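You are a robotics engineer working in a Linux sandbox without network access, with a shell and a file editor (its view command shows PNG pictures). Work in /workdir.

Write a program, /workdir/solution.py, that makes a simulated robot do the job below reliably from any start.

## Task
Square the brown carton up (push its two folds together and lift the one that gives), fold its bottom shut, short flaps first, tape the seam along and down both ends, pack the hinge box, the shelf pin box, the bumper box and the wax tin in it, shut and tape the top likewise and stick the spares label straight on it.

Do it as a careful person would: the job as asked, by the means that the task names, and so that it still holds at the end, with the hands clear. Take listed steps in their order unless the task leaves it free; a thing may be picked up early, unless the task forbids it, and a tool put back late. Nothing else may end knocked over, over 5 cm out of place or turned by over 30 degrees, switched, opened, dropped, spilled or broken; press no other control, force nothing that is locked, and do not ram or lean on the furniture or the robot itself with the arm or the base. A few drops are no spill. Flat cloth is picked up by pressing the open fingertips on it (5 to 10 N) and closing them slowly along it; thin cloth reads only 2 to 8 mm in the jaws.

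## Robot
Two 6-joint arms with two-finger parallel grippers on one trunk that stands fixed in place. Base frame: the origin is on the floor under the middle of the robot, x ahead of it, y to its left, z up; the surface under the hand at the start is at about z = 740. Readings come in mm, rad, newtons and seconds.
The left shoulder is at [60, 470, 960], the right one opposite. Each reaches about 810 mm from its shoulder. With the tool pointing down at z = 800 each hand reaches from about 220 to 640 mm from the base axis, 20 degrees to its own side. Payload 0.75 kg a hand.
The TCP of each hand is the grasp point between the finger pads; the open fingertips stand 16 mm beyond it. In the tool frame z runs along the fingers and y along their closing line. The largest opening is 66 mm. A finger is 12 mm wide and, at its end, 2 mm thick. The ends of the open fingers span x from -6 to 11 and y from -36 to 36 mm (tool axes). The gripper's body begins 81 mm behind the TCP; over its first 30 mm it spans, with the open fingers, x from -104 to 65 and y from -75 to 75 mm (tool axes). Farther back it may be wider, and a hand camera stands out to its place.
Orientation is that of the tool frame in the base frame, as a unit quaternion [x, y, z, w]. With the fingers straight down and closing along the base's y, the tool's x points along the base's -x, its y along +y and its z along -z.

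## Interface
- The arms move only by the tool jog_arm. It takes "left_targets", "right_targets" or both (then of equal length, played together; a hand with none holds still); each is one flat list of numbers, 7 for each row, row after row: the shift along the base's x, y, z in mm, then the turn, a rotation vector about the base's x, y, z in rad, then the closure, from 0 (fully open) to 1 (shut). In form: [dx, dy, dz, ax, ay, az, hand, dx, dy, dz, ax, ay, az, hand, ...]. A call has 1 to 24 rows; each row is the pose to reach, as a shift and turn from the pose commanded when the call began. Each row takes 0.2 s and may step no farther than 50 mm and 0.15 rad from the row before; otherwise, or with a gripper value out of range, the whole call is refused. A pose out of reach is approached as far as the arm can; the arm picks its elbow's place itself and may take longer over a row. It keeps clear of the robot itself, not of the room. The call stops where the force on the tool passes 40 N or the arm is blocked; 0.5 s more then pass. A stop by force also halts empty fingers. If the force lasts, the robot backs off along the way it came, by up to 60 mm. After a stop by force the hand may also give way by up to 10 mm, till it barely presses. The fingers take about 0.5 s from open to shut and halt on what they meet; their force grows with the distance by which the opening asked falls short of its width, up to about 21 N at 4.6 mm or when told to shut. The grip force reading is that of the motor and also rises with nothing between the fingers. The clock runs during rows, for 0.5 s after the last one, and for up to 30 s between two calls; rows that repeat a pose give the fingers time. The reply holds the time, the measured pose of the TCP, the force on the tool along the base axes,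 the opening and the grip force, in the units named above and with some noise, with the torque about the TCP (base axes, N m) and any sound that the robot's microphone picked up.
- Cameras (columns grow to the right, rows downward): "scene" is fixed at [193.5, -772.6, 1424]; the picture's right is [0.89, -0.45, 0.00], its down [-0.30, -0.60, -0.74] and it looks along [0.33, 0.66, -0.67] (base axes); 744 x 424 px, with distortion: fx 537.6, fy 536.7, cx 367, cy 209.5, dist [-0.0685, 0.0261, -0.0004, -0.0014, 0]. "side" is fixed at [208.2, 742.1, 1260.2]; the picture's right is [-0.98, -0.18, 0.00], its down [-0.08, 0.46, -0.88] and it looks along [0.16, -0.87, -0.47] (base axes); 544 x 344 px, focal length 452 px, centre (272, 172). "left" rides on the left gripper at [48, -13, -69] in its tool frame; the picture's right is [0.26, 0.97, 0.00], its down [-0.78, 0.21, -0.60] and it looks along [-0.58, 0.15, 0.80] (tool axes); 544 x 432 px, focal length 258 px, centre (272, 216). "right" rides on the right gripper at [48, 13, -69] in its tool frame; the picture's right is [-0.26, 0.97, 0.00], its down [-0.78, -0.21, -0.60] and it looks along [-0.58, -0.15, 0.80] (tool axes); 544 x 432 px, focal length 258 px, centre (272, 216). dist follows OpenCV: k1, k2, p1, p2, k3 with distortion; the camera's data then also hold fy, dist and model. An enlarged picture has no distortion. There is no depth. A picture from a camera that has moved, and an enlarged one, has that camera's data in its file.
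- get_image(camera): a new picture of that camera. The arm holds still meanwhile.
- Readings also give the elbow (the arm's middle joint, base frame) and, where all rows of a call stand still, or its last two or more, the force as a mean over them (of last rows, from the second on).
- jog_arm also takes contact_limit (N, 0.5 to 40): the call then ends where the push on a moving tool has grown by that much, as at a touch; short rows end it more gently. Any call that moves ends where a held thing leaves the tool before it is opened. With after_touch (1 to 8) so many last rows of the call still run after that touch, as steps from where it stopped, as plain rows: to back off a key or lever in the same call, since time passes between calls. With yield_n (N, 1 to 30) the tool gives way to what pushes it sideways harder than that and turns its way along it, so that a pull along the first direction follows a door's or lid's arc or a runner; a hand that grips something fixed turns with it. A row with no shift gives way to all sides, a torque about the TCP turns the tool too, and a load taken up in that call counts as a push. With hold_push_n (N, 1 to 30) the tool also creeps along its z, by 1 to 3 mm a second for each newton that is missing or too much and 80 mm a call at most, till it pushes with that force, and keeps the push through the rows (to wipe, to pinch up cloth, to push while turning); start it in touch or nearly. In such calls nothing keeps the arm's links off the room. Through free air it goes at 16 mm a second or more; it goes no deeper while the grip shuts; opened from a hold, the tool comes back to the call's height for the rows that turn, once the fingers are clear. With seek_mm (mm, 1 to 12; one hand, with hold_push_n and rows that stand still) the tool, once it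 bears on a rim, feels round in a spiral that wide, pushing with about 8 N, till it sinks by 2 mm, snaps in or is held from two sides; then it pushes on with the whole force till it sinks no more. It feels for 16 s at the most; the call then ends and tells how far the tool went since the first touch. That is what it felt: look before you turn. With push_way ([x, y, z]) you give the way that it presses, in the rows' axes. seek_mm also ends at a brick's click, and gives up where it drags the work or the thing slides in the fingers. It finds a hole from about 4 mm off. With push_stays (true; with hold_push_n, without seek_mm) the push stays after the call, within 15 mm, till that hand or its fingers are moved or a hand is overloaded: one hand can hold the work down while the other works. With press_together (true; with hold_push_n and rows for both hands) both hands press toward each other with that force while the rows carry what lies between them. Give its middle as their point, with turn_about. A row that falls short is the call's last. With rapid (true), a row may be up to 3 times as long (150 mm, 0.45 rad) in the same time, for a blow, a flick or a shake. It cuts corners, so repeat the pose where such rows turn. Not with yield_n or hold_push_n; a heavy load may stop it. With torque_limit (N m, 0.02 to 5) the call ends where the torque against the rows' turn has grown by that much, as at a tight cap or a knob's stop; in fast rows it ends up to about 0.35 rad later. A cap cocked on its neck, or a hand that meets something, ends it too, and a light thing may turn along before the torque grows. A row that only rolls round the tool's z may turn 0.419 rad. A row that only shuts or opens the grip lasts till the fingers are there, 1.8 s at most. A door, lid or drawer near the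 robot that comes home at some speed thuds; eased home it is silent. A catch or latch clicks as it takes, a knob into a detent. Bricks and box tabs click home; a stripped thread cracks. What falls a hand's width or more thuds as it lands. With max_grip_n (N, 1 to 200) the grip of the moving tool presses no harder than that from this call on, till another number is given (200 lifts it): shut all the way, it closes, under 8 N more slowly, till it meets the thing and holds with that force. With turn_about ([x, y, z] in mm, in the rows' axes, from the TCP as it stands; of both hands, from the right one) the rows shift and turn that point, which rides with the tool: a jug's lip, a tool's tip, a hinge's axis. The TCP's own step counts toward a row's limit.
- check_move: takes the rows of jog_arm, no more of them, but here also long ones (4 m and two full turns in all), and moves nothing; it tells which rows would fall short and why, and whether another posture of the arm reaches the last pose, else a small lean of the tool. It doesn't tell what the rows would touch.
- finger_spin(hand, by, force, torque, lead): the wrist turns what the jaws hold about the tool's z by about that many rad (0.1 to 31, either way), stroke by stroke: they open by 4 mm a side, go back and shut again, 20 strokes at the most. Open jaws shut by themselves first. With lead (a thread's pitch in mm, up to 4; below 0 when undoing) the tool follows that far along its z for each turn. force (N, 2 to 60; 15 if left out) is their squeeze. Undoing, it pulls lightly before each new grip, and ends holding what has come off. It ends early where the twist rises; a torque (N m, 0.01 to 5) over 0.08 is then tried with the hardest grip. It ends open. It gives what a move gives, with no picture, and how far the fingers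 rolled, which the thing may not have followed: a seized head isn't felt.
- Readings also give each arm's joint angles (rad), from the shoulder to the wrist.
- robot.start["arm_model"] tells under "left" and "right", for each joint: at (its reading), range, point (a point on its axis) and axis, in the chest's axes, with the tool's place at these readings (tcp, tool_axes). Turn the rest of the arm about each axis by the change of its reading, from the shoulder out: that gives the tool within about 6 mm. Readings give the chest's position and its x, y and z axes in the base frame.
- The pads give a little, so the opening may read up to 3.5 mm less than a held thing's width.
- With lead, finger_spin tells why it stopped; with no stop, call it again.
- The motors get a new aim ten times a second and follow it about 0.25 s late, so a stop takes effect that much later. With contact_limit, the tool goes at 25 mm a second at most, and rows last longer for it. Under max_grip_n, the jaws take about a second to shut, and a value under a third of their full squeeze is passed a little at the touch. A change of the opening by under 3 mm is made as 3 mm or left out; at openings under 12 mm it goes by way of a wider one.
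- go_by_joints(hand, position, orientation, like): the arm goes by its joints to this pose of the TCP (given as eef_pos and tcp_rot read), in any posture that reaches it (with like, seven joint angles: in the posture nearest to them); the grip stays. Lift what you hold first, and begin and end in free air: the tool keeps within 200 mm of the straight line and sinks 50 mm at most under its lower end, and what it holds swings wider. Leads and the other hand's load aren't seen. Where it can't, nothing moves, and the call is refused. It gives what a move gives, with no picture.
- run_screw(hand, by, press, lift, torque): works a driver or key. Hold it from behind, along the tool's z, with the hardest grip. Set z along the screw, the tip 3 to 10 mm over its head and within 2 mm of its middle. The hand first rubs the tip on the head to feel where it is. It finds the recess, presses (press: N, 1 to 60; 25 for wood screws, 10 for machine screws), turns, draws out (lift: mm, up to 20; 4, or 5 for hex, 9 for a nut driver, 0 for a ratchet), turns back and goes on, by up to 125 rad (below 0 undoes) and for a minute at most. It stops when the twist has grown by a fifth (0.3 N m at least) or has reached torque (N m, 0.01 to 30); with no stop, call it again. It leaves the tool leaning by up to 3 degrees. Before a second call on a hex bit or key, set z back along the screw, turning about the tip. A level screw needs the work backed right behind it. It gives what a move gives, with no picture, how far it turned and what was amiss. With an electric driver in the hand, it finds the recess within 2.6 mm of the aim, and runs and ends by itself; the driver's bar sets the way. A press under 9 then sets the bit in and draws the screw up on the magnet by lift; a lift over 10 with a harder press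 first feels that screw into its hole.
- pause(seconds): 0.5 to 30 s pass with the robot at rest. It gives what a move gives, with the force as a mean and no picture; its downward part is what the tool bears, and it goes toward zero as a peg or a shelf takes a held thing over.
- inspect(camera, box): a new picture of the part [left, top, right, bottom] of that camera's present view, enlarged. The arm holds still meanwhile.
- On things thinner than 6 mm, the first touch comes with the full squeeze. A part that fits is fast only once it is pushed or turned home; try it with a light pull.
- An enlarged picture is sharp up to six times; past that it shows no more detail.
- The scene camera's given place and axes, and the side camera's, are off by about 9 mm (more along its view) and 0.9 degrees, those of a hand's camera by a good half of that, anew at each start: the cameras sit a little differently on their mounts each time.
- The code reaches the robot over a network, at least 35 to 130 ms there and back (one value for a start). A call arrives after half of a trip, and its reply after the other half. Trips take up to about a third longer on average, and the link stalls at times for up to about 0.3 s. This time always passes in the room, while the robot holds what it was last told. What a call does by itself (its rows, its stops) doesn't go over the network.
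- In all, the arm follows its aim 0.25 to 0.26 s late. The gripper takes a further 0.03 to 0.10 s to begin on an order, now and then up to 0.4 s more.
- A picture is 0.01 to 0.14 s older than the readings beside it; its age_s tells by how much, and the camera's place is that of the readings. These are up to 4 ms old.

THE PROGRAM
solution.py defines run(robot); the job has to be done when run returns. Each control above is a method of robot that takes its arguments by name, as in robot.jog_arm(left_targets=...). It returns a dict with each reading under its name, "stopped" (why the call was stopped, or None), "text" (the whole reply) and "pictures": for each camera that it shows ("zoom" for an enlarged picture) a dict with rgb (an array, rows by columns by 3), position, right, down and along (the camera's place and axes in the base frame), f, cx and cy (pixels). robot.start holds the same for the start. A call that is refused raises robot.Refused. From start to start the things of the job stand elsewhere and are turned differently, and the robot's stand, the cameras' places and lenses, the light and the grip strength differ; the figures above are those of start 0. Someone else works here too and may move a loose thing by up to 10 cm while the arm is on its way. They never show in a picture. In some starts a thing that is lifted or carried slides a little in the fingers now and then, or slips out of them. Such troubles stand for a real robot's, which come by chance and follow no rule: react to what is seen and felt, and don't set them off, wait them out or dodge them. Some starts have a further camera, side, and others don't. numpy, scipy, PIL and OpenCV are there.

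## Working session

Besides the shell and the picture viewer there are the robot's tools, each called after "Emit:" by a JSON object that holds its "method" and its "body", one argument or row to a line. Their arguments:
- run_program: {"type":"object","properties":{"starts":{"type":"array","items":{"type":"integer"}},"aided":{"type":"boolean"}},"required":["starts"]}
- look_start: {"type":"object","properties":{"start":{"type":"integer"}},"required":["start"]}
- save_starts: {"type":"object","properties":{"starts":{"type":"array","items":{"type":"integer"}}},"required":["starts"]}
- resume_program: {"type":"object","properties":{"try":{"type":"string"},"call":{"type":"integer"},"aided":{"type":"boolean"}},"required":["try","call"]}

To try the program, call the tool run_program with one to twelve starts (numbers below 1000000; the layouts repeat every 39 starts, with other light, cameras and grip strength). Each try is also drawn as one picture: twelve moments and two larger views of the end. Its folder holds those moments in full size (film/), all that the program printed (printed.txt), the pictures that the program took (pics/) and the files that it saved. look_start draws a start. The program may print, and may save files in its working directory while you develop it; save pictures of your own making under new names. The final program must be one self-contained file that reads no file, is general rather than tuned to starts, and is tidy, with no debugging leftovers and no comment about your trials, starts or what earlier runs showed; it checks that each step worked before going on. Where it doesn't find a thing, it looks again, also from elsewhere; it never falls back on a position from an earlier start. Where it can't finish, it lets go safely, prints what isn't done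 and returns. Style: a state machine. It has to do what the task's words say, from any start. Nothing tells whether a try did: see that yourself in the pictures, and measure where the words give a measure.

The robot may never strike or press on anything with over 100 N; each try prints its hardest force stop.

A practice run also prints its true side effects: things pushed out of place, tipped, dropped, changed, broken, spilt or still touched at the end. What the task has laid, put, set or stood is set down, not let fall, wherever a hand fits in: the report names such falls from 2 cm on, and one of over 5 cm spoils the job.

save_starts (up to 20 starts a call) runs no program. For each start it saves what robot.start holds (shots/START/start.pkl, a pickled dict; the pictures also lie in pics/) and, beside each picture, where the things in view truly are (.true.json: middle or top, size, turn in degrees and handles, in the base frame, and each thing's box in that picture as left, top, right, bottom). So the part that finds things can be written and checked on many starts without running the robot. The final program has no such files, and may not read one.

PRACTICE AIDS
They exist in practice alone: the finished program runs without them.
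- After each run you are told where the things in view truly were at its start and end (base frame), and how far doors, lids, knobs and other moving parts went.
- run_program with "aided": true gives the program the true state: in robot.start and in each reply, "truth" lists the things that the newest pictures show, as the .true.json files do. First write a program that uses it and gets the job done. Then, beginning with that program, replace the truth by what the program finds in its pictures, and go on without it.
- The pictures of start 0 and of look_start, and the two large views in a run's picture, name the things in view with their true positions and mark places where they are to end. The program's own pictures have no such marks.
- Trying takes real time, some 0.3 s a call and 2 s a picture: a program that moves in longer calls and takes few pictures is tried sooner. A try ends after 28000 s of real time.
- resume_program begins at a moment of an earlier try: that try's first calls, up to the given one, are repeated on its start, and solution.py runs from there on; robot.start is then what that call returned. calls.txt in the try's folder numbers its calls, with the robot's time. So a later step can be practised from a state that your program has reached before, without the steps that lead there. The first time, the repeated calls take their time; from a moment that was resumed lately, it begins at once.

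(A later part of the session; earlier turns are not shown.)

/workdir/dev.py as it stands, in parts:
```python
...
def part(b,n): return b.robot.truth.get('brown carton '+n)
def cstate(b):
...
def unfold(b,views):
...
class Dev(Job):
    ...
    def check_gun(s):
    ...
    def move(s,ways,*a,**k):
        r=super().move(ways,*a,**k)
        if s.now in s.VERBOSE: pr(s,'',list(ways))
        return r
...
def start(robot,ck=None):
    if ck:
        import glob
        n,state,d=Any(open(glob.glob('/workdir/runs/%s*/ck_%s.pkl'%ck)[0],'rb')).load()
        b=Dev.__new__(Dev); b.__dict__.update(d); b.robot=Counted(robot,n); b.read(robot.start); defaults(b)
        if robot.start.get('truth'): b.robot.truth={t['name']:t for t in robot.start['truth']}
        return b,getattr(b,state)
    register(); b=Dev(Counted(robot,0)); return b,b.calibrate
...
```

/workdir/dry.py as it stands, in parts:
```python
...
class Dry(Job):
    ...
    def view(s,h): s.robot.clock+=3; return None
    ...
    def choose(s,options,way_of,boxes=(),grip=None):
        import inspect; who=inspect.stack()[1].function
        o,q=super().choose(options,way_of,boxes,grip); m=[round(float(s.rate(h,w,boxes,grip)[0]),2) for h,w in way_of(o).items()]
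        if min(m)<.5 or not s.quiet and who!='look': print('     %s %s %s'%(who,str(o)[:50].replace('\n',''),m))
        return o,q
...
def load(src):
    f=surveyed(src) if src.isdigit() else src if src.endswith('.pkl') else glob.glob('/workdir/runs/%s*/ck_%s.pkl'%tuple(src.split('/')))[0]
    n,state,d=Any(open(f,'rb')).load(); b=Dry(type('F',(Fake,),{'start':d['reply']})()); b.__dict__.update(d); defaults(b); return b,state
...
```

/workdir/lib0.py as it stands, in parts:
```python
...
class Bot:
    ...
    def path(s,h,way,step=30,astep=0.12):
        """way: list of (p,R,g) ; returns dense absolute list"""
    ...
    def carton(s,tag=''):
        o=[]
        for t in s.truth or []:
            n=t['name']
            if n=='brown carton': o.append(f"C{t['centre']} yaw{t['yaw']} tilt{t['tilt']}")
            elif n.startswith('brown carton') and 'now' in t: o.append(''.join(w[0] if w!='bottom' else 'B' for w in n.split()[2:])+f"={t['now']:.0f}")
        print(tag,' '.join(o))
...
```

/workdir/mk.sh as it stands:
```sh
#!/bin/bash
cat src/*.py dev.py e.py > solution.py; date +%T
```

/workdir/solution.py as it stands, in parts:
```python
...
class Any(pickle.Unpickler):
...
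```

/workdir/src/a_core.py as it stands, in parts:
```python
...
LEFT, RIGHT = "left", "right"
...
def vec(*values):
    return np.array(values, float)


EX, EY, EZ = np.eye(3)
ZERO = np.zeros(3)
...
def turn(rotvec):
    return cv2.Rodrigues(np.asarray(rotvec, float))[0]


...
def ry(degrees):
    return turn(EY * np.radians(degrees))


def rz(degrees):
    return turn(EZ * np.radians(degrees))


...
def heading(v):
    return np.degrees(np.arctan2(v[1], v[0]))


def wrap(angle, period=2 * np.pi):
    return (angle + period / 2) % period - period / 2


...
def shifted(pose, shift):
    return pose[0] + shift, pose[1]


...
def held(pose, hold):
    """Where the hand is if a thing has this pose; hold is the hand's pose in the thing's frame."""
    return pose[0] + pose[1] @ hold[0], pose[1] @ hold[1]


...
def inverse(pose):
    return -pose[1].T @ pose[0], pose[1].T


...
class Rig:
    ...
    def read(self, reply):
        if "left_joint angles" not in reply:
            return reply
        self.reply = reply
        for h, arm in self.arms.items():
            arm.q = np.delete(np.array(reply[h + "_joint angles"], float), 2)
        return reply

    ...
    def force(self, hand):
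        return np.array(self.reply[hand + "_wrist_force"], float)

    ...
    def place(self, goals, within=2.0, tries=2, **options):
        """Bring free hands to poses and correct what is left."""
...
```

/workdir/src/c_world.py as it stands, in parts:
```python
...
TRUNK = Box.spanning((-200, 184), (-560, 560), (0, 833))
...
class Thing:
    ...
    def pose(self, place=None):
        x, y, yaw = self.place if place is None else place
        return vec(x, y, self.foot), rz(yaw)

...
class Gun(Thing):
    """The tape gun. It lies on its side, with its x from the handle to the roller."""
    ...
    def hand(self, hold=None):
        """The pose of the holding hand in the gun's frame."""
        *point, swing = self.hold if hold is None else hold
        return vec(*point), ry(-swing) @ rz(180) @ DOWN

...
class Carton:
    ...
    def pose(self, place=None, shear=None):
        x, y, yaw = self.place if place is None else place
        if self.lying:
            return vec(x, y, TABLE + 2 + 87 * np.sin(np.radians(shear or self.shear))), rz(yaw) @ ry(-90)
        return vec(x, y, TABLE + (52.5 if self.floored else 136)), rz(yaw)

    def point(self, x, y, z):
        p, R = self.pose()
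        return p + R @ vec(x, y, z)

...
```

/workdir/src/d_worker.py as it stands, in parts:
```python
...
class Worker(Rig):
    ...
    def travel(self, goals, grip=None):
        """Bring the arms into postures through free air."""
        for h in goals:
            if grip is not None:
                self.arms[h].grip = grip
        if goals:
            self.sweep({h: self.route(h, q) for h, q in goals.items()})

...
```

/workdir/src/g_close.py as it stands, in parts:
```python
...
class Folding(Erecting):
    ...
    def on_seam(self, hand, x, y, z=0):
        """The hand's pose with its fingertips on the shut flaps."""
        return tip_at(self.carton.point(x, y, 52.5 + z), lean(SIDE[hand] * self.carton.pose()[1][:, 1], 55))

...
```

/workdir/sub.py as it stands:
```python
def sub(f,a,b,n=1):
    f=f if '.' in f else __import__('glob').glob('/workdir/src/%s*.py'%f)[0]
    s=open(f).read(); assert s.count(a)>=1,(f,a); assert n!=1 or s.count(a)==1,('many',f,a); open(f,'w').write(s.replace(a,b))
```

View /workdir/v/a.png

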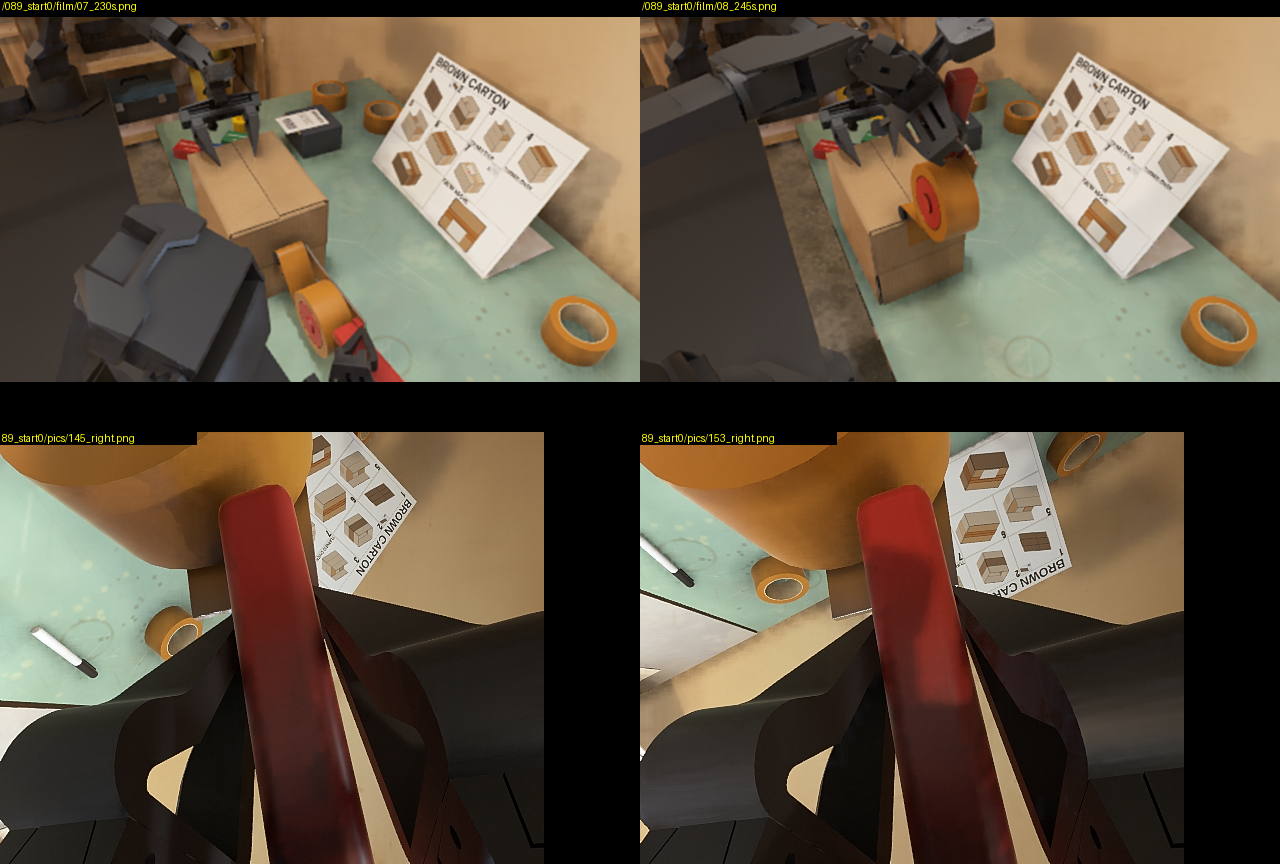

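```bash
cd /workdir && python3 - <<'E'
import pickle,glob,sys
sys.path.insert(0,'.')
import solution as S
for f in sorted(glob.glob('runs/092_start0/gun_*.pkl'))[:4]:
    v,t,h=S.Any(open(f,'rb')).load(); print(f,t,h)
E
sed -n '/^def gunhold/,/^def run/p' runs/067_start0/solution.py; cat src/g_close.py
```

```text
runs/092_start0/gun_112.pkl {'name': 'red tape gun', 'centre': [555.0, -512.0, 930.0], 'size': [307.0, 125.0, 58.0], 'yaw': 11.0, 'tilt': 50, 'foot_top_z': [793.0, 1066.0], 'handles': [[499.0, -540.0, 1001.0]]} [-58.2 -18.   17.5  50. ]
runs/092_start0/gun_116.pkl {'name': 'red tape gun', 'centre': [386.0, -508.0, 1024.0], 'size': [307.0, 125.0, 58.0], 'yaw': 92.0, 'tilt': 90, 'foot_top_z': [871.0, 1178.0], 'handles': [[388.0, -562.0, 1103.0]]} [-59.2 -17.8  18.   47.5]
runs/092_start0/gun_128.pkl {'name': 'red tape gun', 'centre': [382.0, -357.0, 1077.0], 'size': [307.0, 125.0, 58.0], 'yaw': 81.0, 'tilt': 93, 'foot_top_z': [912.0, 1242.0], 'handles': [[377.0, -364.0, 1172.0]]} [-57.2 -18.2  17.   48.5]
runs/092_start0/gun_154.pkl {'name': 'red tape gun', 'centre': [378.0, -441.0, 1146.0], 'size': [307.0, 125.0, 58.0], 'yaw': 94.0, 'tilt': 91, 'foot_top_z': [980.0, 1312.0], 'handles': [[378.0, -456.0, 1240.0]]} [-65.5 -18.    8.   65. ]
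def gunhold(b):
    "gun frame in the tool frame, from the truth"
    t=b.truth['red tape gun']; p,R=b.pose(Rt); F=FL.T
    d=R.T@(V(*t['centre'])-p); g=np.degrees(np.arctan2(d[2],d[0]))
    best=min(np.arange(-60,120,.25),key=lambda a:abs(np.degrees(np.arccos((R@F@ry(a))[2,2]))-t['tilt'])+.2*abs(a-g))
    return d,F@ry(best),best
def gunpose(hold,roller,Rg):
    d,M=hold[:2]; R=Rg@M.T
    return roller-R@(d+M@ROLLER),R
def roller(b,hold):
    p,R=b.pose(Rt); return p+R@(hold[0]+hold[1]@ROLLER)
def run(robot):


# ------------------------------------------------------ folding the flaps shut

class Folding(Erecting):
    """The states that move the flaps of the end that is up."""

    def short_flap(self, hand, angle, slant, off=0):
        """The hand's pose as it bends its short flap to an angle, and the way that it pushes."""
        axes, cos, sin = self.carton.pose()[1], np.cos(np.radians(angle)), np.sin(np.radians(angle))
        side = SIDE[hand] * axes[:, 1]
        out = cos * side + sin * EZ
        tip = self.carton.point(0, SIDE[hand] * 122, 46) + 50 * (cos * EZ - sin * side) + (3 + off) * out
        R = lean(side, np.interp(angle, (0, 90, 150), (slant, 35, 16)))
        return tip_at(tip, R, np.interp(angle, (20, 60), (-6, 10))), -out

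    def short_angle(self, hand):
        """How far the hand's fingertips have bent their short flap."""
        (p, R), (centre, axes) = self.pose(hand), self.carton.pose()
        _, y, z = (p + R @ vec(10, 0, 16) - centre) @ axes
        return np.degrees(np.arctan2(122 - SIDE[hand] * y, z - 46)) + 3

    def fold_short(self):
        """Bend both short flaps so far in that they spring back to level."""
        wanted = 150 + 4 * self.failures["fold_long"]

        def ways(slant, angles=range(0, 160, 26)):
            return {h: [shifted(self.short_flap(h, 0, slant, 40)[0], 60 * EZ), self.short_flap(h, 0, slant, 14)[0],
                        *(self.short_flap(h, a, slant)[0] for a in angles)] for h in HANDS}

        def bend(start, end):
            steps = {h: [self.short_flap(h, a, slant) for a in np.linspace(start[h], end[h], 12)] for h in HANDS}
            self.move({h: [pose for pose, _ in steps[h][1:]] for h in HANDS}, 12,
                      {h: [3.5 * (end[h] > start[h]) * way for _, way in steps[h]] for h in HANDS})

        slant, postures = self.choose((50, 42, 58, 35), ways, self.obstacles(self.carton), 0.85)
        self.travel(postures, 0.85)
        self.place({h: way[1] for h, way in ways(slant).items()}, 3)
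        ends = dict.fromkeys(HANDS, wanted + 3)
        bend(dict.fromkeys(HANDS, 0), ends)
        if min(map(self.short_angle, HANDS)) < wanted:
            starts, ends = ends, {h: ends[h] + np.clip(wanted + 2 - self.short_angle(h), 0.1, 15) for h in HANDS}
            bend(starts, ends)
        reached = min(map(self.short_angle, HANDS))
        self.wait(10)
        bend(ends, dict.fromkeys(HANDS, 60))
        self.move({h: [shifted(self.arms[h].aim, SIDE[h] * 50 * EY + 70 * EZ)] for h in HANDS})
        if reached < wanted - 8:
            raise Failure("a short flap does not go in far enough")
        self.carton.short = vec(90, 90)
        return self.assess

    def long_flap(self, hand, angle, style, off=0):
        """The hand's pose as it bends its long flap to an angle, and the force that this takes."""
        far, slant, skew = style
        axes, t = self.carton.pose()[1], np.radians(angle)
        cos, sin, side = np.cos(t), np.sin(t), (1 if hand == far else -1) * axes[:, 0]
        reach, skew = np.interp(angle, (0, 60, 90), (74, 70, 62)), np.radians(np.interp(angle, (0, 45, 90), (skew, 20, 8)))
        if angle < 0:  # under the edge of a flap that leans out
            x, z = 94 - 85 * sin + off, 39.5 + 85 * cos
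        else:
            x, z = 87 - reach * sin + (2 + off + 5 * cos) * cos, 50.5 + reach * cos + (2 + off) * sin
        R = lean(np.sin(skew) * side + SIDE[hand] * np.cos(skew) * axes[:, 1], slant)
        force = np.interp(angle, (0, 60, 90), (3, 4, 9)) * (-cos * side - sin * EZ)
        return tip_at(self.carton.point(0, 0, z) + x * side, R, np.interp(angle, (20, 60), (3, 10))), force

    def on_seam(self, hand, x, y, z=0):
        """The hand's pose with its fingertips on the shut flaps."""
        return tip_at(self.carton.point(x, y, 52.5 + z), lean(SIDE[hand] * self.carton.pose()[1][:, 1], 55))

    def fold_long(self):
        """Fold both long flaps down, and leave the left hand astride the seam."""
        first = min(self.carton.long.min() - 12, 0) if self.carton.long.min() < -8 else 0
        angles = np.linspace(first, 90, int((90 - first) / 7.5) + 1)

        def ways(style):
            return {h: [shifted(self.long_flap(h, first, style, 20)[0], 60 * EZ), self.long_flap(h, first, style, 12)[0],
                        *(self.long_flap(h, a, style)[0] for a in (*angles[::3], 90))] for h in HANDS}

        styles = [(far, slant, skew) for skew in (28, 15) for slant in (55, 63, 45) for far in (RIGHT, LEFT)]
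        style, postures = self.choose(styles, ways, self.obstacles(self.carton), 0.85)
        self.travel(postures, 0.85)
        self.place({h: way[1] for h, way in ways(style).items()}, 3)
        for part in (angles[angles < 48], angles[angles > 40]):
            steps = {h: [self.long_flap(h, a, style) for a in part] for h in HANDS}
            stopped = self.move({h: [pose for pose, _ in steps[h][1:]] for h in HANDS}, 12,
                                {h: [force for _, force in steps[h]] for h in HANDS})
            if stopped or max(apart(self.pose(h), self.arms[h].aim)[0] for h in HANDS) > 24:
                self.move({h: [self.long_flap(h, a, style, 12)[0] for a in (min(part[-1] - 40, 45), 0)] for h in HANDS}, 12, free=False)
                self.carton.short = vec(75, 75)
                raise Failure("the long flaps jam")
        side = 1 if style[0] == RIGHT else -1
        self.move({LEFT: [self.on_seam(LEFT, -28 * side, 40)], RIGHT: [self.on_seam(RIGHT, 28 * side, -30)]}, 12,
                  {LEFT: -8 * EZ, RIGHT: -10 * EZ})
        self.arms[LEFT].grip = 0
        self.move({LEFT: [self.on_seam(LEFT, 0, 50)]}, 10, {LEFT: -7 * EZ})
        self.move({LEFT: [self.on_seam(LEFT, 0, 55)]}, 6, {LEFT: -18 * EZ})
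        self.move({RIGHT: [self.on_seam(RIGHT, 30 * side, -40, 25), self.on_seam(RIGHT, 30 * side, -130, 110)]})
        self.carton.long = vec(90, 90)
        return self.fetch_gun
```

```bash
cd /workdir && cat >> dev.py <<'E'
def true_gun(b):
    "true roller place in the true carton's frame, slant and cant"
    from scipy.optimize import least_squares
    t=b.robot.truth['red tape gun']; c=vec(*t['centre']); h=vec(*t['handles'][0])-c
    p0,R0=held(b.pose(RIGHT),inverse(b.gun.hand()))
    def res(r):
        R=turn(r)@R0
        return [*(R@vec(-86.5,-18,0)*0+R@HV-h),(np.degrees(np.arccos(R[2,2]))-t['tilt'])*1.5,*(r*2)]
    R=turn(least_squares(res,ZERO).x)@R0
    l,r=vec(*part(b,'left wall')['centre']),vec(*part(b,'right wall')['centre'])
    if l[1]<r[1]: l,r=r,l
    Y=rz(heading(l-r)-90); Rc=Y.T@R
    return (c+R@(Gun.ROLLER-vec(0,0,29))-(l+r)/2)@Y-52.5*EZ,np.degrees(np.arctan2(Rc[1,0],-Rc[2,0])),np.degrees(np.arcsin(Rc[2,2])),np.degrees(np.arcsin(Rc[1,2]))
HV=vec(-93,-18,0)
def prg(b,tag=''):
    p,R=held(b.pose(RIGHT),inverse(b.gun.hand())); c,Y=b.carton.pose(); tr,s,cant,toe=true_gun(b)
    print('  #%d'%b.robot.n,tag,'est',((p+R@Gun.ROLLER-c)@Y-52.5*EZ).round(),'true',tr.round(),'s%.0f c%.0f t%.0f'%(s,cant,toe),'F',b.force(RIGHT).round(),b.force(LEFT).round()[2],cstate(b)[:22])
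E
python3 - <<'E'
import numpy as np
# handle vector in the gun frame from a lying gun
import pickle,glob,json
t=[x for x in json.load(open(glob.glob('/workdir/shots/0/pics/*scene*.true.json')[0])) ] if glob.glob('/workdir/shots/0/pics/*scene*.true.json') else None
print(glob.glob('/workdir/shots/0/*')[:10])
for f in glob.glob('/workdir/shots/*/*scene*.true.json')[:6]+glob.glob('/workdir/shots/*/pics/*scene*.true.json')[:6]:
    d=json.load(open(f)); d=d if isinstance(d,list) else d.get('things',d)
    for x in d:
        if x['name']=='red tape gun':
            a=np.radians(x['yaw']); h=np.array(x['handles'][0])-x['centre']; print(x['centre'],x['yaw'],np.round([h[0]*np.cos(a)+h[1]*np.sin(a),-h[0]*np.sin(a)+h[1]*np.cos(a),h[2]],1))
E
```

```text
['/workdir/shots/0/start.pkl', '/workdir/shots/0/pics']
```

```bash
cd /workdir && ls shots/0/pics; python3 - <<'E'
import numpy as np,glob,json
for f in sorted(glob.glob('/workdir/shots/*/pics/*.true.json'))[:40]:
    d=json.load(open(f))
    if isinstance(d,dict): d=[v for v in d.values() if isinstance(v,list)][0]
    for x in d:
        if 'tape gun' in x['name'] and 'centre' in x:
            a=np.radians(x['yaw']); h=np.array(x['handles'][0])-x['centre']; print(x['centre'],x['yaw'],np.round([h[0]*np.cos(a)+h[1]*np.sin(a),-h[0]*np.sin(a)+h[1]*np.cos(a),h[2]],1))
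E
```

```text
000_left.json
000_left.png
000_left.true.json
000_right.json
000_right.png
000_right.true.json
000_scene.json
000_scene.png
000_scene.true.json
000_side.json
000_side.png
000_side.true.json
```

```bash
cd /workdir && python3 - <<'E'
import numpy as np,glob,json
for f in sorted(glob.glob('/workdir/shots/*/pics/000_scene.true.json'))[:8]:
    d=json.load(open(f))
    if isinstance(d,dict): d=d.get('things') or [dict(v,name=k) for k,v in d.items() if isinstance(v,dict)]
    for x in d:
        if 'tape gun' in x['name'] and 'centre' in x:
            a=np.radians(x['yaw']); h=np.array(x['handles'][0])-x['centre']; print(x['centre'],x['yaw'],np.round([h[0]*np.cos(a)+h[1]*np.sin(a),-h[0]*np.sin(a)+h[1]*np.cos(a),h[2]],1))
E
head -c 600 shots/0/pics/000_scene.true.json
```

```text
{"time_s": 0.0, "things": [{"name": "brown carton", "centre": [460.0, -98.0, 742.0], "size": [240.0, 101.0, 4.0], "yaw": -90.0, "tilt": 0, "foot_top_z": [740.0, 743.0]}, {"name": "hinge box", "centre": [367.0, 90.0, 760.0], "size": [100.0, 52.0, 40.0], "yaw": -70.0, "tilt": 0, "foot_top_z": [740.0, 780.0], "box": [229, 159, 282, 207]}, {"name": "brown carton inside", "top": [415.0, -98.0, 828.0], "size": [228.0, 158.0], "yaw": -90.0}, {"name": "shelf pin box", "centre": [328.0, 222.0, 755.0], "size": [70.0, 45.0, 30.0], "yaw": 138.0, "tilt": 0, "foot_top_z": [740.0, 770.0], "box": [201, 142, 2
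```

```bash
cd /workdir && python3 - <<'E'
import numpy as np,glob,json
n=0
for f in sorted(glob.glob('/workdir/shots/*/pics/000_*.true.json')):
    for x in json.load(open(f))['things']:
        if 'tape gun' in x['name'] and 'handles' in x and n<8:
            n+=1
            a=np.radians(x['yaw']); h=np.array(x['handles'][0])-x['centre']; print(x['centre'],x['yaw'],np.round([h[0]*np.cos(a)+h[1]*np.sin(a),-h[0]*np.sin(a)+h[1]*np.cos(a),h[2]],1))
E
python3 - <<'E'
import numpy as np
for c,h in (([555,-512,930],[499,-540,1001]),([386,-508,1024],[388,-562,1103]),([382,-357,1077],[377,-364,1172])): print(np.linalg.norm(np.subtract(c,h)))
E
```

```text
[451.0, -581.0, 769.0] -5.0 [-93.8 -18.2   0. ]
[451.0, -581.0, 769.0] -5.0 [-93.8 -18.2   0. ]
[451.0, -581.0, 769.0] -5.0 [-93.8 -18.2   0. ]
[451.0, -581.0, 769.0] -5.0 [-93.8 -18.2   0. ]
94.66255859631093
95.71311299921238
95.38867857350787
```

```bash
cd /workdir && sed -i 's/HV=vec(-93,-18,0)/HV=vec(-94,-18,0)/' dev.py && python3 - <<'E'
import sys; sys.path.insert(0,'.')
from sub import sub
sub('h_',"self.carton.point(3, y, 52.5 + z)","self.carton.point(0, y, 52.5 + z)")
sub('h_'," @ ry(2)\n","\n")
E
cat > e.py <<'E'
def run(robot):
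    b,s=start(robot,('089_start0',111)); b.now=''
    at=b.roller_at
    b.check_gun()
    way = [at(-215, 30, 45), at(-175, -52), at(-136, -52), at(-136, -10), at(-112, 28, 15), at(20, 14, 15)]
    b.travel(b.choose([0], lambda _: {RIGHT: way}, [TRUNK])[1])
    b.move({LEFT: [b.on_seam(LEFT, 0, 55, -2)]}, 1, {LEFT: -24 * EZ})
    for S,y0 in ((15,-114),(25,-54)):
        b.move({RIGHT:[at(y0,40,S)]},15); b.check_gun(); b.place({RIGHT:at(y0,24,S)},step=5); prg(b,'above')
        for z in (21,18,15,12): b.move({RIGHT:[at(y0,z,S)]},1.5,{RIGHT:ZERO}); prg(b,z)
        for N in (2,4,6): b.move({RIGHT:[at(y0,12,S)]},1.5,{RIGHT:-N*EZ}); prg(b,N)
        for y in range(y0+10,y0+61,10): b.move({RIGHT:[at(y,12,S)]},3,{RIGHT:-6*EZ+3*EY}); prg(b,y)
        b.move({RIGHT:[shifted(b.pose(RIGHT),25*EZ)]}); prg(b,'up')
    b.move({RIGHT:[at(-100,140,15)]},20)
    unfold(b,[b.view(LEFT)]); robot.get_image(camera='scene'); robot.inspect(camera='scene',box=[200,120,400,320])
E
./mk.sh
```

```text
11:32:15
```

Emit:
{"method": "resume_program", "body": {
  "try": "089_start0",
  "call": 111,
  "aided": true
}}

```text
start 0: the program crashed; ended at 233 s after 7 calls; force stops 0; side effects: spares back bottom is still touched; spares front bottom is still touched; spares gun is still touched; picture: runs/093_start0/film.png
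truly, at the start (base frame, mm): brown carton middle [460.0, -98.0, 742.0], turned -90.0 degrees; hinge box middle [367.0, 90.0, 760.0], turned -70.0 degrees; brown carton inside top [415.0, -98.0, 828.0], turned -90.0 degrees; shelf pin box middle [328.0, 222.0, 755.0], turned 138.0 degrees; bumper box middle [453.0, 215.0, 752.0], turned 140.0 degrees; wax tin middle [465.0, 92.0, 757.0], turned -99.0 degrees; spares label middle [605.0, 142.0, 815.0], turned -90.0 degrees; brown carton back bottom flap middle [366.0, -268.0, 752.0], turned to 0.0 degrees (shut 90.0, open 0.0); brown carton front bottom flap middle [366.0, -98.0, 742.0], turned to 0.0 degrees (shut 90.0, open 0.0); brown carton back wall middle [460.0, -268.0, 752.0], turned to 178.0 degrees (shut 90.0, open 0.0); brown carton left bottom flap middle [370.0, -63.0, 749.0], turned to 0.0 degrees (shut 90.0, open 0.0); brown carton right bottom flap middle [370.0, -303.0, 745.0], turned to -0.0 degrees (shut 90.0, open 0.0); brown carton left wall middle [460.0, -63.0, 749.0], turned to 2.0 degrees (shut 90.0, open 0.0); brown carton right wall middle [460.0, -303.0, 745.0], turned to 2.0 degrees (shut 90.0, open 0.0); brown carton back top flap middle [554.0, -268.0, 752.0], turned to 0.0 degrees (shut 90.0, open 0.0); brown carton front top flap middle [554.0, -98.0, 742.0], turned to 0.0 degrees (shut 90.0, open 0.0)
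truly, at the end (base frame, mm): brown carton middle [291.0, -162.0, 876.0], turned -89.0 degrees; hinge box middle [400.0, 152.0, 760.0], turned 149.0 degrees; brown carton inside top [378.0, -160.0, 921.0], turned -89.0 degrees; shelf pin box middle [328.0, 222.0, 755.0], turned 138.0 degrees; bumper box middle [453.0, 215.0, 752.0], turned 140.0 degrees; wax tin middle [489.0, 286.0, 757.0], turned -99.0 degrees; spares label middle [605.0, 142.0, 815.0], turned -90.0 degrees; brown carton left bottom flap middle [377.0, -78.0, 921.0], turned to 93.4 degrees (shut 90.0, open 0.0); brown carton back bottom flap middle [421.0, -153.0, 927.0], turned to 90.3 degrees (shut 90.0, open 0.0); brown carton front bottom flap middle [334.0, -161.0, 927.0], turned to 90.3 degrees (shut 90.0, open 0.0); red tape gun middle [384.0, -356.0, 1075.0], turned 92.0 degrees; brown carton left wall middle [375.0, -35.0, 876.0], turned to 92.0 degrees (shut 90.0, open 0.0); brown carton back wall middle [464.0, -152.0, 876.0], turned to 88.0 degrees (shut 90.0, open 0.0); brown carton right bottom flap middle [378.0, -236.0, 921.0], turned to 93.2 degrees (shut 90.0, open 0.0); brown carton left top flap middle [375.0, -35.0, 787.0], turned to 0.0 degrees (shut 90.0, open 0.0); brown carton back top flap middle [462.0, -152.0, 783.0], turned to 2.6 degrees (shut 90.0, open 0.0)
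truly, parts that move: brown carton back bottom flap turns from 90 (shut) to 0 (open) degrees: 0 at the start, 0 to 90.3 on the way, 90.3 at the end; brown carton front bottom flap turns from 90 (shut) to 0 (open) degrees: 0 at the start, 0 to 90.3 on the way, 90.3 at the end; brown carton back wall turns from 90 (shut) to 0 (open) degrees: 178 at the start, 88 to 178 on the way, 88 at the end; brown carton left bottom flap turns from 90 (shut) to 0 (open) degrees: 0 at the start, 0 to 93.4 on the way, 93.4 at the end; brown carton right bottom flap turns from 90 (shut) to 0 (open) degrees: -0 at the start, -0 to 93.2 on the way, 93.2 at the end; brown carton left wall turns from 90 (shut) to 0 (open) degrees: 2 at the start, 2 to 92 on the way, 92 at the end; brown carton right wall turns from 90 (shut) to 0 (open) degrees: 2 at the start, 2 to 2 on the way, 2 at the end; brown carton back top flap turns from 90 (shut) to 0 (open) degrees: 0 at the start, 0 to 2.8 on the way, 2.6 at the end
  #112 hold [-58.2 -18.   17.5  50. ] centre err [7.6 4.4 1. ] tilt 51/50 yaw 11/11
  #117 hold [-58.2 -18.4  17.2  49. ] centre err [6.6 1.8 2.9] tilt 89/89 yaw 97/96
Traceback (most recent call last):
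  File "solution.py", line 1824, in run
    b.move({RIGHT:[at(y0,40,S)]},15); b.check_gun(); b.place({RIGHT:at(y0,24,S)},step=5); prg(b,'above')
                                                                                          ~~~^^^^^^^^^^^
  File "solution.py", line 1814, in prg
    p,R=held(b.pose(RIGHT),inverse(b.gun.hand())); c,Y=b.carton.pose(); tr,s,cant,toe=true_gun(b)
                                                                                      ~~~~~~~~^^^
  File "solution.py", line 1808, in true_gun
    l,r=vec(*part(b,'left wall')['centre']),vec(*part(b,'right wall')['centre'])
                                                 ~~~~~~~~~~~~~~~~~~~~^^^^^^^^^^
TypeError: 'NoneType' object is not subscriptable
```

```bash
cd /workdir && python3 - <<'E'
s=open('dev.py').read()
a=s.index("    l,r=vec(*part(b,'left wall')['centre']),vec(*part(b,'right wall')['centre'])\n    if l[1]<r[1]: l,r=r,l\n    Y=rz")
e=s.index("    return (c+R@(Gun.ROLLER")
s=s[:a]+"    C,yaw=true_carton(b); Y=rz(yaw); Rc=Y.T@R\n"+s[e:]
s=s.replace("-(l+r)/2)@Y-52.5*EZ","-C)@Y-52.5*EZ")
s=s.replace("HV=vec(-94,-18,0)","""HV=vec(-94,-18,0)
def true_carton(b):
    "true centre and yaw of a standing carton from the parts in view"
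    T=b.robot.truth; best=None
    for p,q,o in (('',' back wall',0),(' left wall',' right wall',90),(' front bottom flap',' back bottom flap',0),(' front top flap',' back top flap',0),(' left bottom flap',' right bottom flap',90)):
        p,q='brown carton'+p,'brown carton'+q
        if p in T and q in T and (best is None or not best[0]) and abs(T[p].get('now',0)-T[q].get('now',0))*('flap' in p)<4:
            u,w=vec(*T[p]['centre']),vec(*T[q]['centre']); f=p in b.robot.fresh and q in b.robot.fresh
            if best is None or f: best=f,(u+w)/2,wrap(heading(u-w)-o,180)
    if best is None: return b.carton.pose()[0],b.carton.place[2]
    best[1][2]=b.carton.pose()[0][2]
    return best[1:]""")
s=s.replace("b.force(LEFT).round()[2],cstate(b)[:22])","b.force(LEFT).round()[2],true_carton(b)[0][:2],'%.1f'%true_carton(b)[1])")
open('dev.py','w').write(s)
E
./mk.sh
```

```text
11:33:41
```

Emit:
{"method": "resume_program", "body": {
  "try": "089_start0",
  "call": 111,
  "aided": true
}}

```text
start 0: the program ran to its end; ended at 277 s after 43 calls; force stops 0; side effects: spares back bottom is still touched; spares front bottom is still touched; spares gun is still touched; picture: runs/094_start0/film.png
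truly, at the start (base frame, mm): brown carton middle [460.0, -98.0, 742.0], turned -90.0 degrees; hinge box middle [367.0, 90.0, 760.0], turned -70.0 degrees; brown carton inside top [415.0, -98.0, 828.0], turned -90.0 degrees; shelf pin box middle [328.0, 222.0, 755.0], turned 138.0 degrees; bumper box middle [453.0, 215.0, 752.0], turned 140.0 degrees; wax tin middle [465.0, 92.0, 757.0], turned -99.0 degrees; spares label middle [605.0, 142.0, 815.0], turned -90.0 degrees; brown carton back bottom flap middle [366.0, -268.0, 752.0], turned to 0.0 degrees (shut 90.0, open 0.0); brown carton front bottom flap middle [366.0, -98.0, 742.0], turned to 0.0 degrees (shut 90.0, open 0.0); brown carton back wall middle [460.0, -268.0, 752.0], turned to 178.0 degrees (shut 90.0, open 0.0); brown carton left bottom flap middle [370.0, -63.0, 749.0], turned to 0.0 degrees (shut 90.0, open 0.0); brown carton right bottom flap middle [370.0, -303.0, 745.0], turned to -0.0 degrees (shut 90.0, open 0.0); brown carton left wall middle [460.0, -63.0, 749.0], turned to 2.0 degrees (shut 90.0, open 0.0); brown carton right wall middle [460.0, -303.0, 745.0], turned to 2.0 degrees (shut 90.0, open 0.0); brown carton back top flap middle [554.0, -268.0, 752.0], turned to 0.0 degrees (shut 90.0, open 0.0); brown carton front top flap middle [554.0, -98.0, 742.0], turned to 0.0 degrees (shut 90.0, open 0.0)
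truly, at the end (base frame, mm): brown carton middle [290.0, -162.0, 876.0], turned -89.0 degrees; hinge box middle [400.0, 152.0, 760.0], turned 149.0 degrees; brown carton inside top [377.0, -160.0, 921.0], turned -89.0 degrees; shelf pin box middle [328.0, 222.0, 755.0], turned 138.0 degrees; bumper box middle [453.0, 215.0, 752.0], turned 140.0 degrees; wax tin middle [489.0, 286.0, 757.0], turned -99.0 degrees; spares label middle [605.0, 142.0, 815.0], turned -90.0 degrees; brown carton left bottom flap middle [377.0, -78.0, 921.0], turned to 93.3 degrees (shut 90.0, open 0.0); brown carton back bottom flap middle [421.0, -153.0, 927.0], turned to 90.4 degrees (shut 90.0, open 0.0); brown carton front bottom flap middle [333.0, -161.0, 927.0], turned to 90.3 degrees (shut 90.0, open 0.0); red tape gun middle [381.0, -345.0, 1195.0], turned 97.0 degrees; brown carton left wall middle [374.0, -35.0, 876.0], turned to 92.0 degrees (shut 90.0, open 0.0); brown carton back wall middle [464.0, -152.0, 876.0], turned to 88.0 degrees (shut 90.0, open 0.0); brown carton right bottom flap middle [377.0, -236.0, 921.0], turned to 93.2 degrees (shut 90.0, open 0.0); brown carton left top flap middle [374.0, -35.0, 787.0], turned to 0.0 degrees (shut 90.0, open 0.0); brown carton back top flap middle [462.0, -152.0, 783.0], turned to 2.2 degrees (shut 90.0, open 0.0)
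truly, parts that move: brown carton back bottom flap turns from 90 (shut) to 0 (open) degrees: 0 at the start, 0 to 90.4 on the way, 90.4 at the end; brown carton front bottom flap turns from 90 (shut) to 0 (open) degrees: 0 at the start, 0 to 90.4 on the way, 90.3 at the end; brown carton back wall turns from 90 (shut) to 0 (open) degrees: 178 at the start, 88 to 178 on the way, 88 at the end; brown carton left bottom flap turns from 90 (shut) to 0 (open) degrees: 0 at the start, 0 to 93.4 on the way, 93.3 at the end; brown carton right bottom flap turns from 90 (shut) to 0 (open) degrees: -0 at the start, -0 to 93.2 on the way, 93.2 at the end; brown carton left wall turns from 90 (shut) to 0 (open) degrees: 2 at the start, 2 to 92 on the way, 92 at the end; brown carton right wall turns from 90 (shut) to 0 (open) degrees: 2 at the start, 2 to 2 on the way, 2 at the end; brown carton back top flap turns from 90 (shut) to 0 (open) degrees: 0 at the start, 0 to 2.8 on the way, 2.2 at the end
127 heard: rip
  #127 -104 est [ -0. -98.  14.] true [-10. -96.  13.] s16 c0 t-3 F [-3. -3. -1.] 15.0 [ 377. -157.] 3.3
  #128 -94 est [ -0. -88.  14.] true [ -0. -85.  13.] s17 c-0 t3 F [-2. -3. -1.] 15.0 [ 377. -157.] 3.3
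  #129 heard: rip
  #129 -84 est [  0. -77.  14.] true [  0. -76.  12.] s16 c-0 t3 F [-3. -3. -1.] 15.0 [ 377. -157.] 3.3
  #130 -74 est [ -1. -68.  14.] true [ -9. -66.  13.] s16 c0 t-3 F [-2. -2. -2.] 14.0 [ 377. -157.] 3.3
  #131 heard: rip
  #131 -64 est [ -2. -57.  14.] true [ -9. -56.  12.] s16 c0 t-3 F [-3. -4. -2.] 14.0 [ 377. -157.] 3.3
  #132 -54 est [ -2. -49.  13.] true [-10. -47.  12.] s16 c0 t-3 F [-2. -3. -2.] 14.0 [ 377. -157.] 3.3
  #133 up est [ -5. -49.  33.] true [ -8. -47.  32.] s16 c1 t1 F [-3. -0. -8.] 14.0 [ 377. -157.] 3.3
  #135 hold [-59.  -18.1  18.2  48.8] centre err [6.8 1.9 1.2] tilt 90/90 yaw 91/91
  #136 above est [ -1. -53.  26.] true [ -8. -51.  26.] s26 c0 t-1 F [ 5.  1. -1.] 14.0 [ 377. -157.] 3.3
  #137 21 est [ -0. -55.  21.] true [ -4. -54.  20.] s25 c-0 t1 F [ 4.  0. -1.] 14.0 [ 377. -157.] 3.3
  #138 18 est [  0. -55.  18.] true [ -4. -54.  17.] s25 c-0 t1 F [ 4. -0. -0.] 15.0 [ 377. -157.] 3.3
  #139 15 est [  0. -55.  14.] true [ -4. -54.  13.] s25 c-0 t1 F [ 4.  1. -1.] 15.0 [ 377. -157.] 3.3
  #140 12 est [  1. -53.  13.] true [  2. -52.  14.] s26 c-0 t3 F [ 3. -0.  1.] 15.0 [ 377. -157.] 3.3
  #141 2 est [  1. -53.  14.] true [  2. -52.  14.] s26 c-0 t3 F [ 2. -1.  0.] 15.0 [ 377. -157.] 3.3
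  #142 4 est [  2. -53.  13.] true [ -2. -52.  14.] s26 c-0 t1 F [4. 0. 3.] 14.0 [ 377. -157.] 3.3
  #143 6 est [  3. -53.  13.] true [ -8. -53.  12.] s26 c0 t-1 F [ 2. -1.  3.] 15.0 [ 377. -157.] 3.3
  #144 -44 est [  5. -46.  14.] true [ -2. -45.  13.] s25 c0 t1 F [-3. -8.  1.] 15.0 [ 377.5 -157. ] 3.3
  #145 heard: rip
  #145 -34 est [  4. -37.  13.] true [ -2. -36.  13.] s25 c-0 t1 F [-3. -7.  2.] 15.0 [ 377.5 -157. ] 3.3
  #146 -24 est [  5. -27.  14.] true [ -1. -27.  13.] s25 c0 t1 F [-3. -6.  2.] 15.0 [ 377.5 -157. ] 3.3
  #147 heard: rip
  #147 -14 est [  4. -16.  13.] true [ -2. -16.  13.] s25 c-0 t1 F [-2. -6.  0.] 15.0 [ 377.5 -157. ] 3.3
  #148 -4 est [ 4. -5. 13.] true [-6. -5. 14.] s26 c0 t-1 F [-3. -7.  0.] 15.0 [ 377.5 -157. ] 3.3
  #149 heard: rip
  #149 6 est [ 4.  5. 13.] true [-1.  4. 12.] s25 c-0 t1 F [-3. -7.  2.] 15.0 [ 377.5 -157. ] 3.3
  #150 up est [ 4.  7. 32.] true [ 0.  8. 31.] s25 c-0 t1 F [-1. -1. -7.] 14.0 [ 377. -157.] 3.3
  #151 heard: snap
   taped ...............#..
```

```bash
cd /workdir && cat runs/094_start0/printed.txt | cut -c1-200
```

```text
  #112 hold [-58.2 -18.   17.5  50. ] centre err [7.6 4.4 1. ] tilt 51/50 yaw 11/11
  #117 hold [-58.  -18.6  17.5  49. ] centre err [6.9 1.4 3. ] tilt 89/89 yaw 97/96
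  #119 above est [  -1. -113.   24.] true [  -2. -113.   22.] s15 c-0 t3 F [5. 2. 0.] 14.0 [ 377.5 -157. ] 3.3
  #120 21 est [   0. -115.   21.] true [  10. -116.   19.] s15 c-0 t10 F [ 4.  2. -1.] 14.0 [ 377.5 -157. ] 3.3
  #121 18 est [  -0. -114.   19.] true [  10. -116.   16.] s15 c-0 t10 F [ 3.  2. -0.] 15.0 [ 377.5 -157. ] 3.3
  #122 15 est [  -0. -115.   17.] true [  -2. -116.   14.] s15 c-0 t3 F [ 4.  1. -1.] 14.0 [ 377.5 -157. ] 3.3
  #123 12 est [   1. -115.   15.] true [   9. -114.   13.] s15 c-0 t9 F [5. 2. 0.] 15.0 [ 377.5 -157. ] 3.3
  #124 2 est [   1. -114.   15.] true [  -5. -113.   13.] s16 c-1 t-1 F [3. 2. 2.] 14.0 [ 377.5 -157. ] 3.3
  #125 4 est [   1. -113.   15.] true [  -5. -113.   12.] s16 c-1 t-1 F [4. 3. 2.] 14.0 [ 377.5 -157. ] 3.3
  #126 heard: rip
  #126 6 est [   1. -113.   15.] true [ -14. -112.   13.] s16 c-1 t-6 F [5. 1. 4.] 15.0 [ 377.5 -157. ] 3.3
  #127 heard: rip
  #127 -104 est [ -0. -98.  14.] true [-10. -96.  13.] s16 c0 t-3 F [-3. -3. -1.] 15.0 [ 377. -157.] 3.3
  #128 -94 est [ -0. -88.  14.] true [ -0. -85.  13.] s17 c-0 t3 F [-2. -3. -1.] 15.0 [ 377. -157.] 3.3
  #129 heard: rip
  #129 -84 est [  0. -77.  14.] true [  0. -76.  12.] s16 c-0 t3 F [-3. -3. -1.] 15.0 [ 377. -157.] 3.3
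  #130 -74 est [ -1. -68.  14.] true [ -9. -66.  13.] s16 c0 t-3 F [-2. -2. -2.] 14.0 [ 377. -157.] 3.3
  #131 heard: rip
  #131 -64 est [ -2. -57.  14.] true [ -9. -56.  12.] s16 c0 t-3 F [-3. -4. -2.] 14.0 [ 377. -157.] 3.3
  #132 -54 est [ -2. -49.  13.] true [-10. -47.  12.] s16 c0 t-3 F [-2. -3. -2.] 14.0 [ 377. -157.] 3.3
  #133 up est [ -5. -49.  33.] true [ -8. -47.  32.] s16 c1 t1 F [-3. -0. -8.] 14.0 [ 377. -157.] 3.3
  #135 hold [-59.  -18.1  18.2  48.8] centre err [6.8 1.9 1.2] tilt 90/90 yaw 91/91
  #136 above est [ -1. -53.  26.] true [ -8. -51.  26.] s26 c0 t-1 F [ 5.  1. -1.] 14.0 [ 377. -157.] 3.3
  #137 21 est [ -0. -55.  21.] true [ -4. -54.  20.] s25 c-0 t1 F [ 4.  0. -1.] 14.0 [ 377. -157.] 3.3
  #138 18 est [  0. -55.  18.] true [ -4. -54.  17.] s25 c-0 t1 F [ 4. -0. -0.] 15.0 [ 377. -157.] 3.3
  #139 15 est [  0. -55.  14.] true [ -4. -54.  13.] s25 c-0 t1 F [ 4.  1. -1.] 15.0 [ 377. -157.] 3.3
  #140 12 est [  1. -53.  13.] true [  2. -52.  14.] s26 c-0 t3 F [ 3. -0.  1.] 15.0 [ 377. -157.] 3.3
  #141 2 est [  1. -53.  14.] true [  2. -52.  14.] s26 c-0 t3 F [ 2. -1.  0.] 15.0 [ 377. -157.] 3.3
  #142 4 est [  2. -53.  13.] true [ -2. -52.  14.] s26 c-0 t1 F [4. 0. 3.] 14.0 [ 377. -157.] 3.3
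  #143 6 est [  3. -53.  13.] true [ -8. -53.  12.] s26 c0 t-1 F [ 2. -1.  3.] 15.0 [ 377. -157.] 3.3
  #144 -44 est [  5. -46.  14.] true [ -2. -45.  13.] s25 c0 t1 F [-3. -8.  1.] 15.0 [ 377.5 -157. ] 3.3
  #145 heard: rip
  #145 -34 est [  4. -37.  13.] true [ -2. -36.  13.] s25 c-0 t1 F [-3. -7.  2.] 15.0 [ 377.5 -157. ] 3.3
  #146 -24 est [  5. -27.  14.] true [ -1. -27.  13.] s25 c0 t1 F [-3. -6.  2.] 15.0 [ 377.5 -157. ] 3.3
  #147 heard: rip
  #147 -14 est [  4. -16.  13.] true [ -2. -16.  13.] s25 c-0 t1 F [-2. -6.  0.] 15.0 [ 377.5 -157. ] 3.3
  #148 -4 est [ 4. -5. 13.] true [-6. -5. 14.] s26 c0 t-1 F [-3. -7.  0.] 15.0 [ 377.5 -157. ] 3.3
  #149 heard: rip
  #149 6 est [ 4.  5. 13.] true [-1.  4. 12.] s25 c-0 t1 F [-3. -7.  2.] 15.0 [ 377.5 -157. ] 3.3
  #150 up est [ 4.  7. 32.] true [ 0.  8. 31.] s25 c-0 t1 F [-1. -1. -7.] 14.0 [ 377. -157.] 3.3
  #151 heard: snap
   taped ...............#..
```

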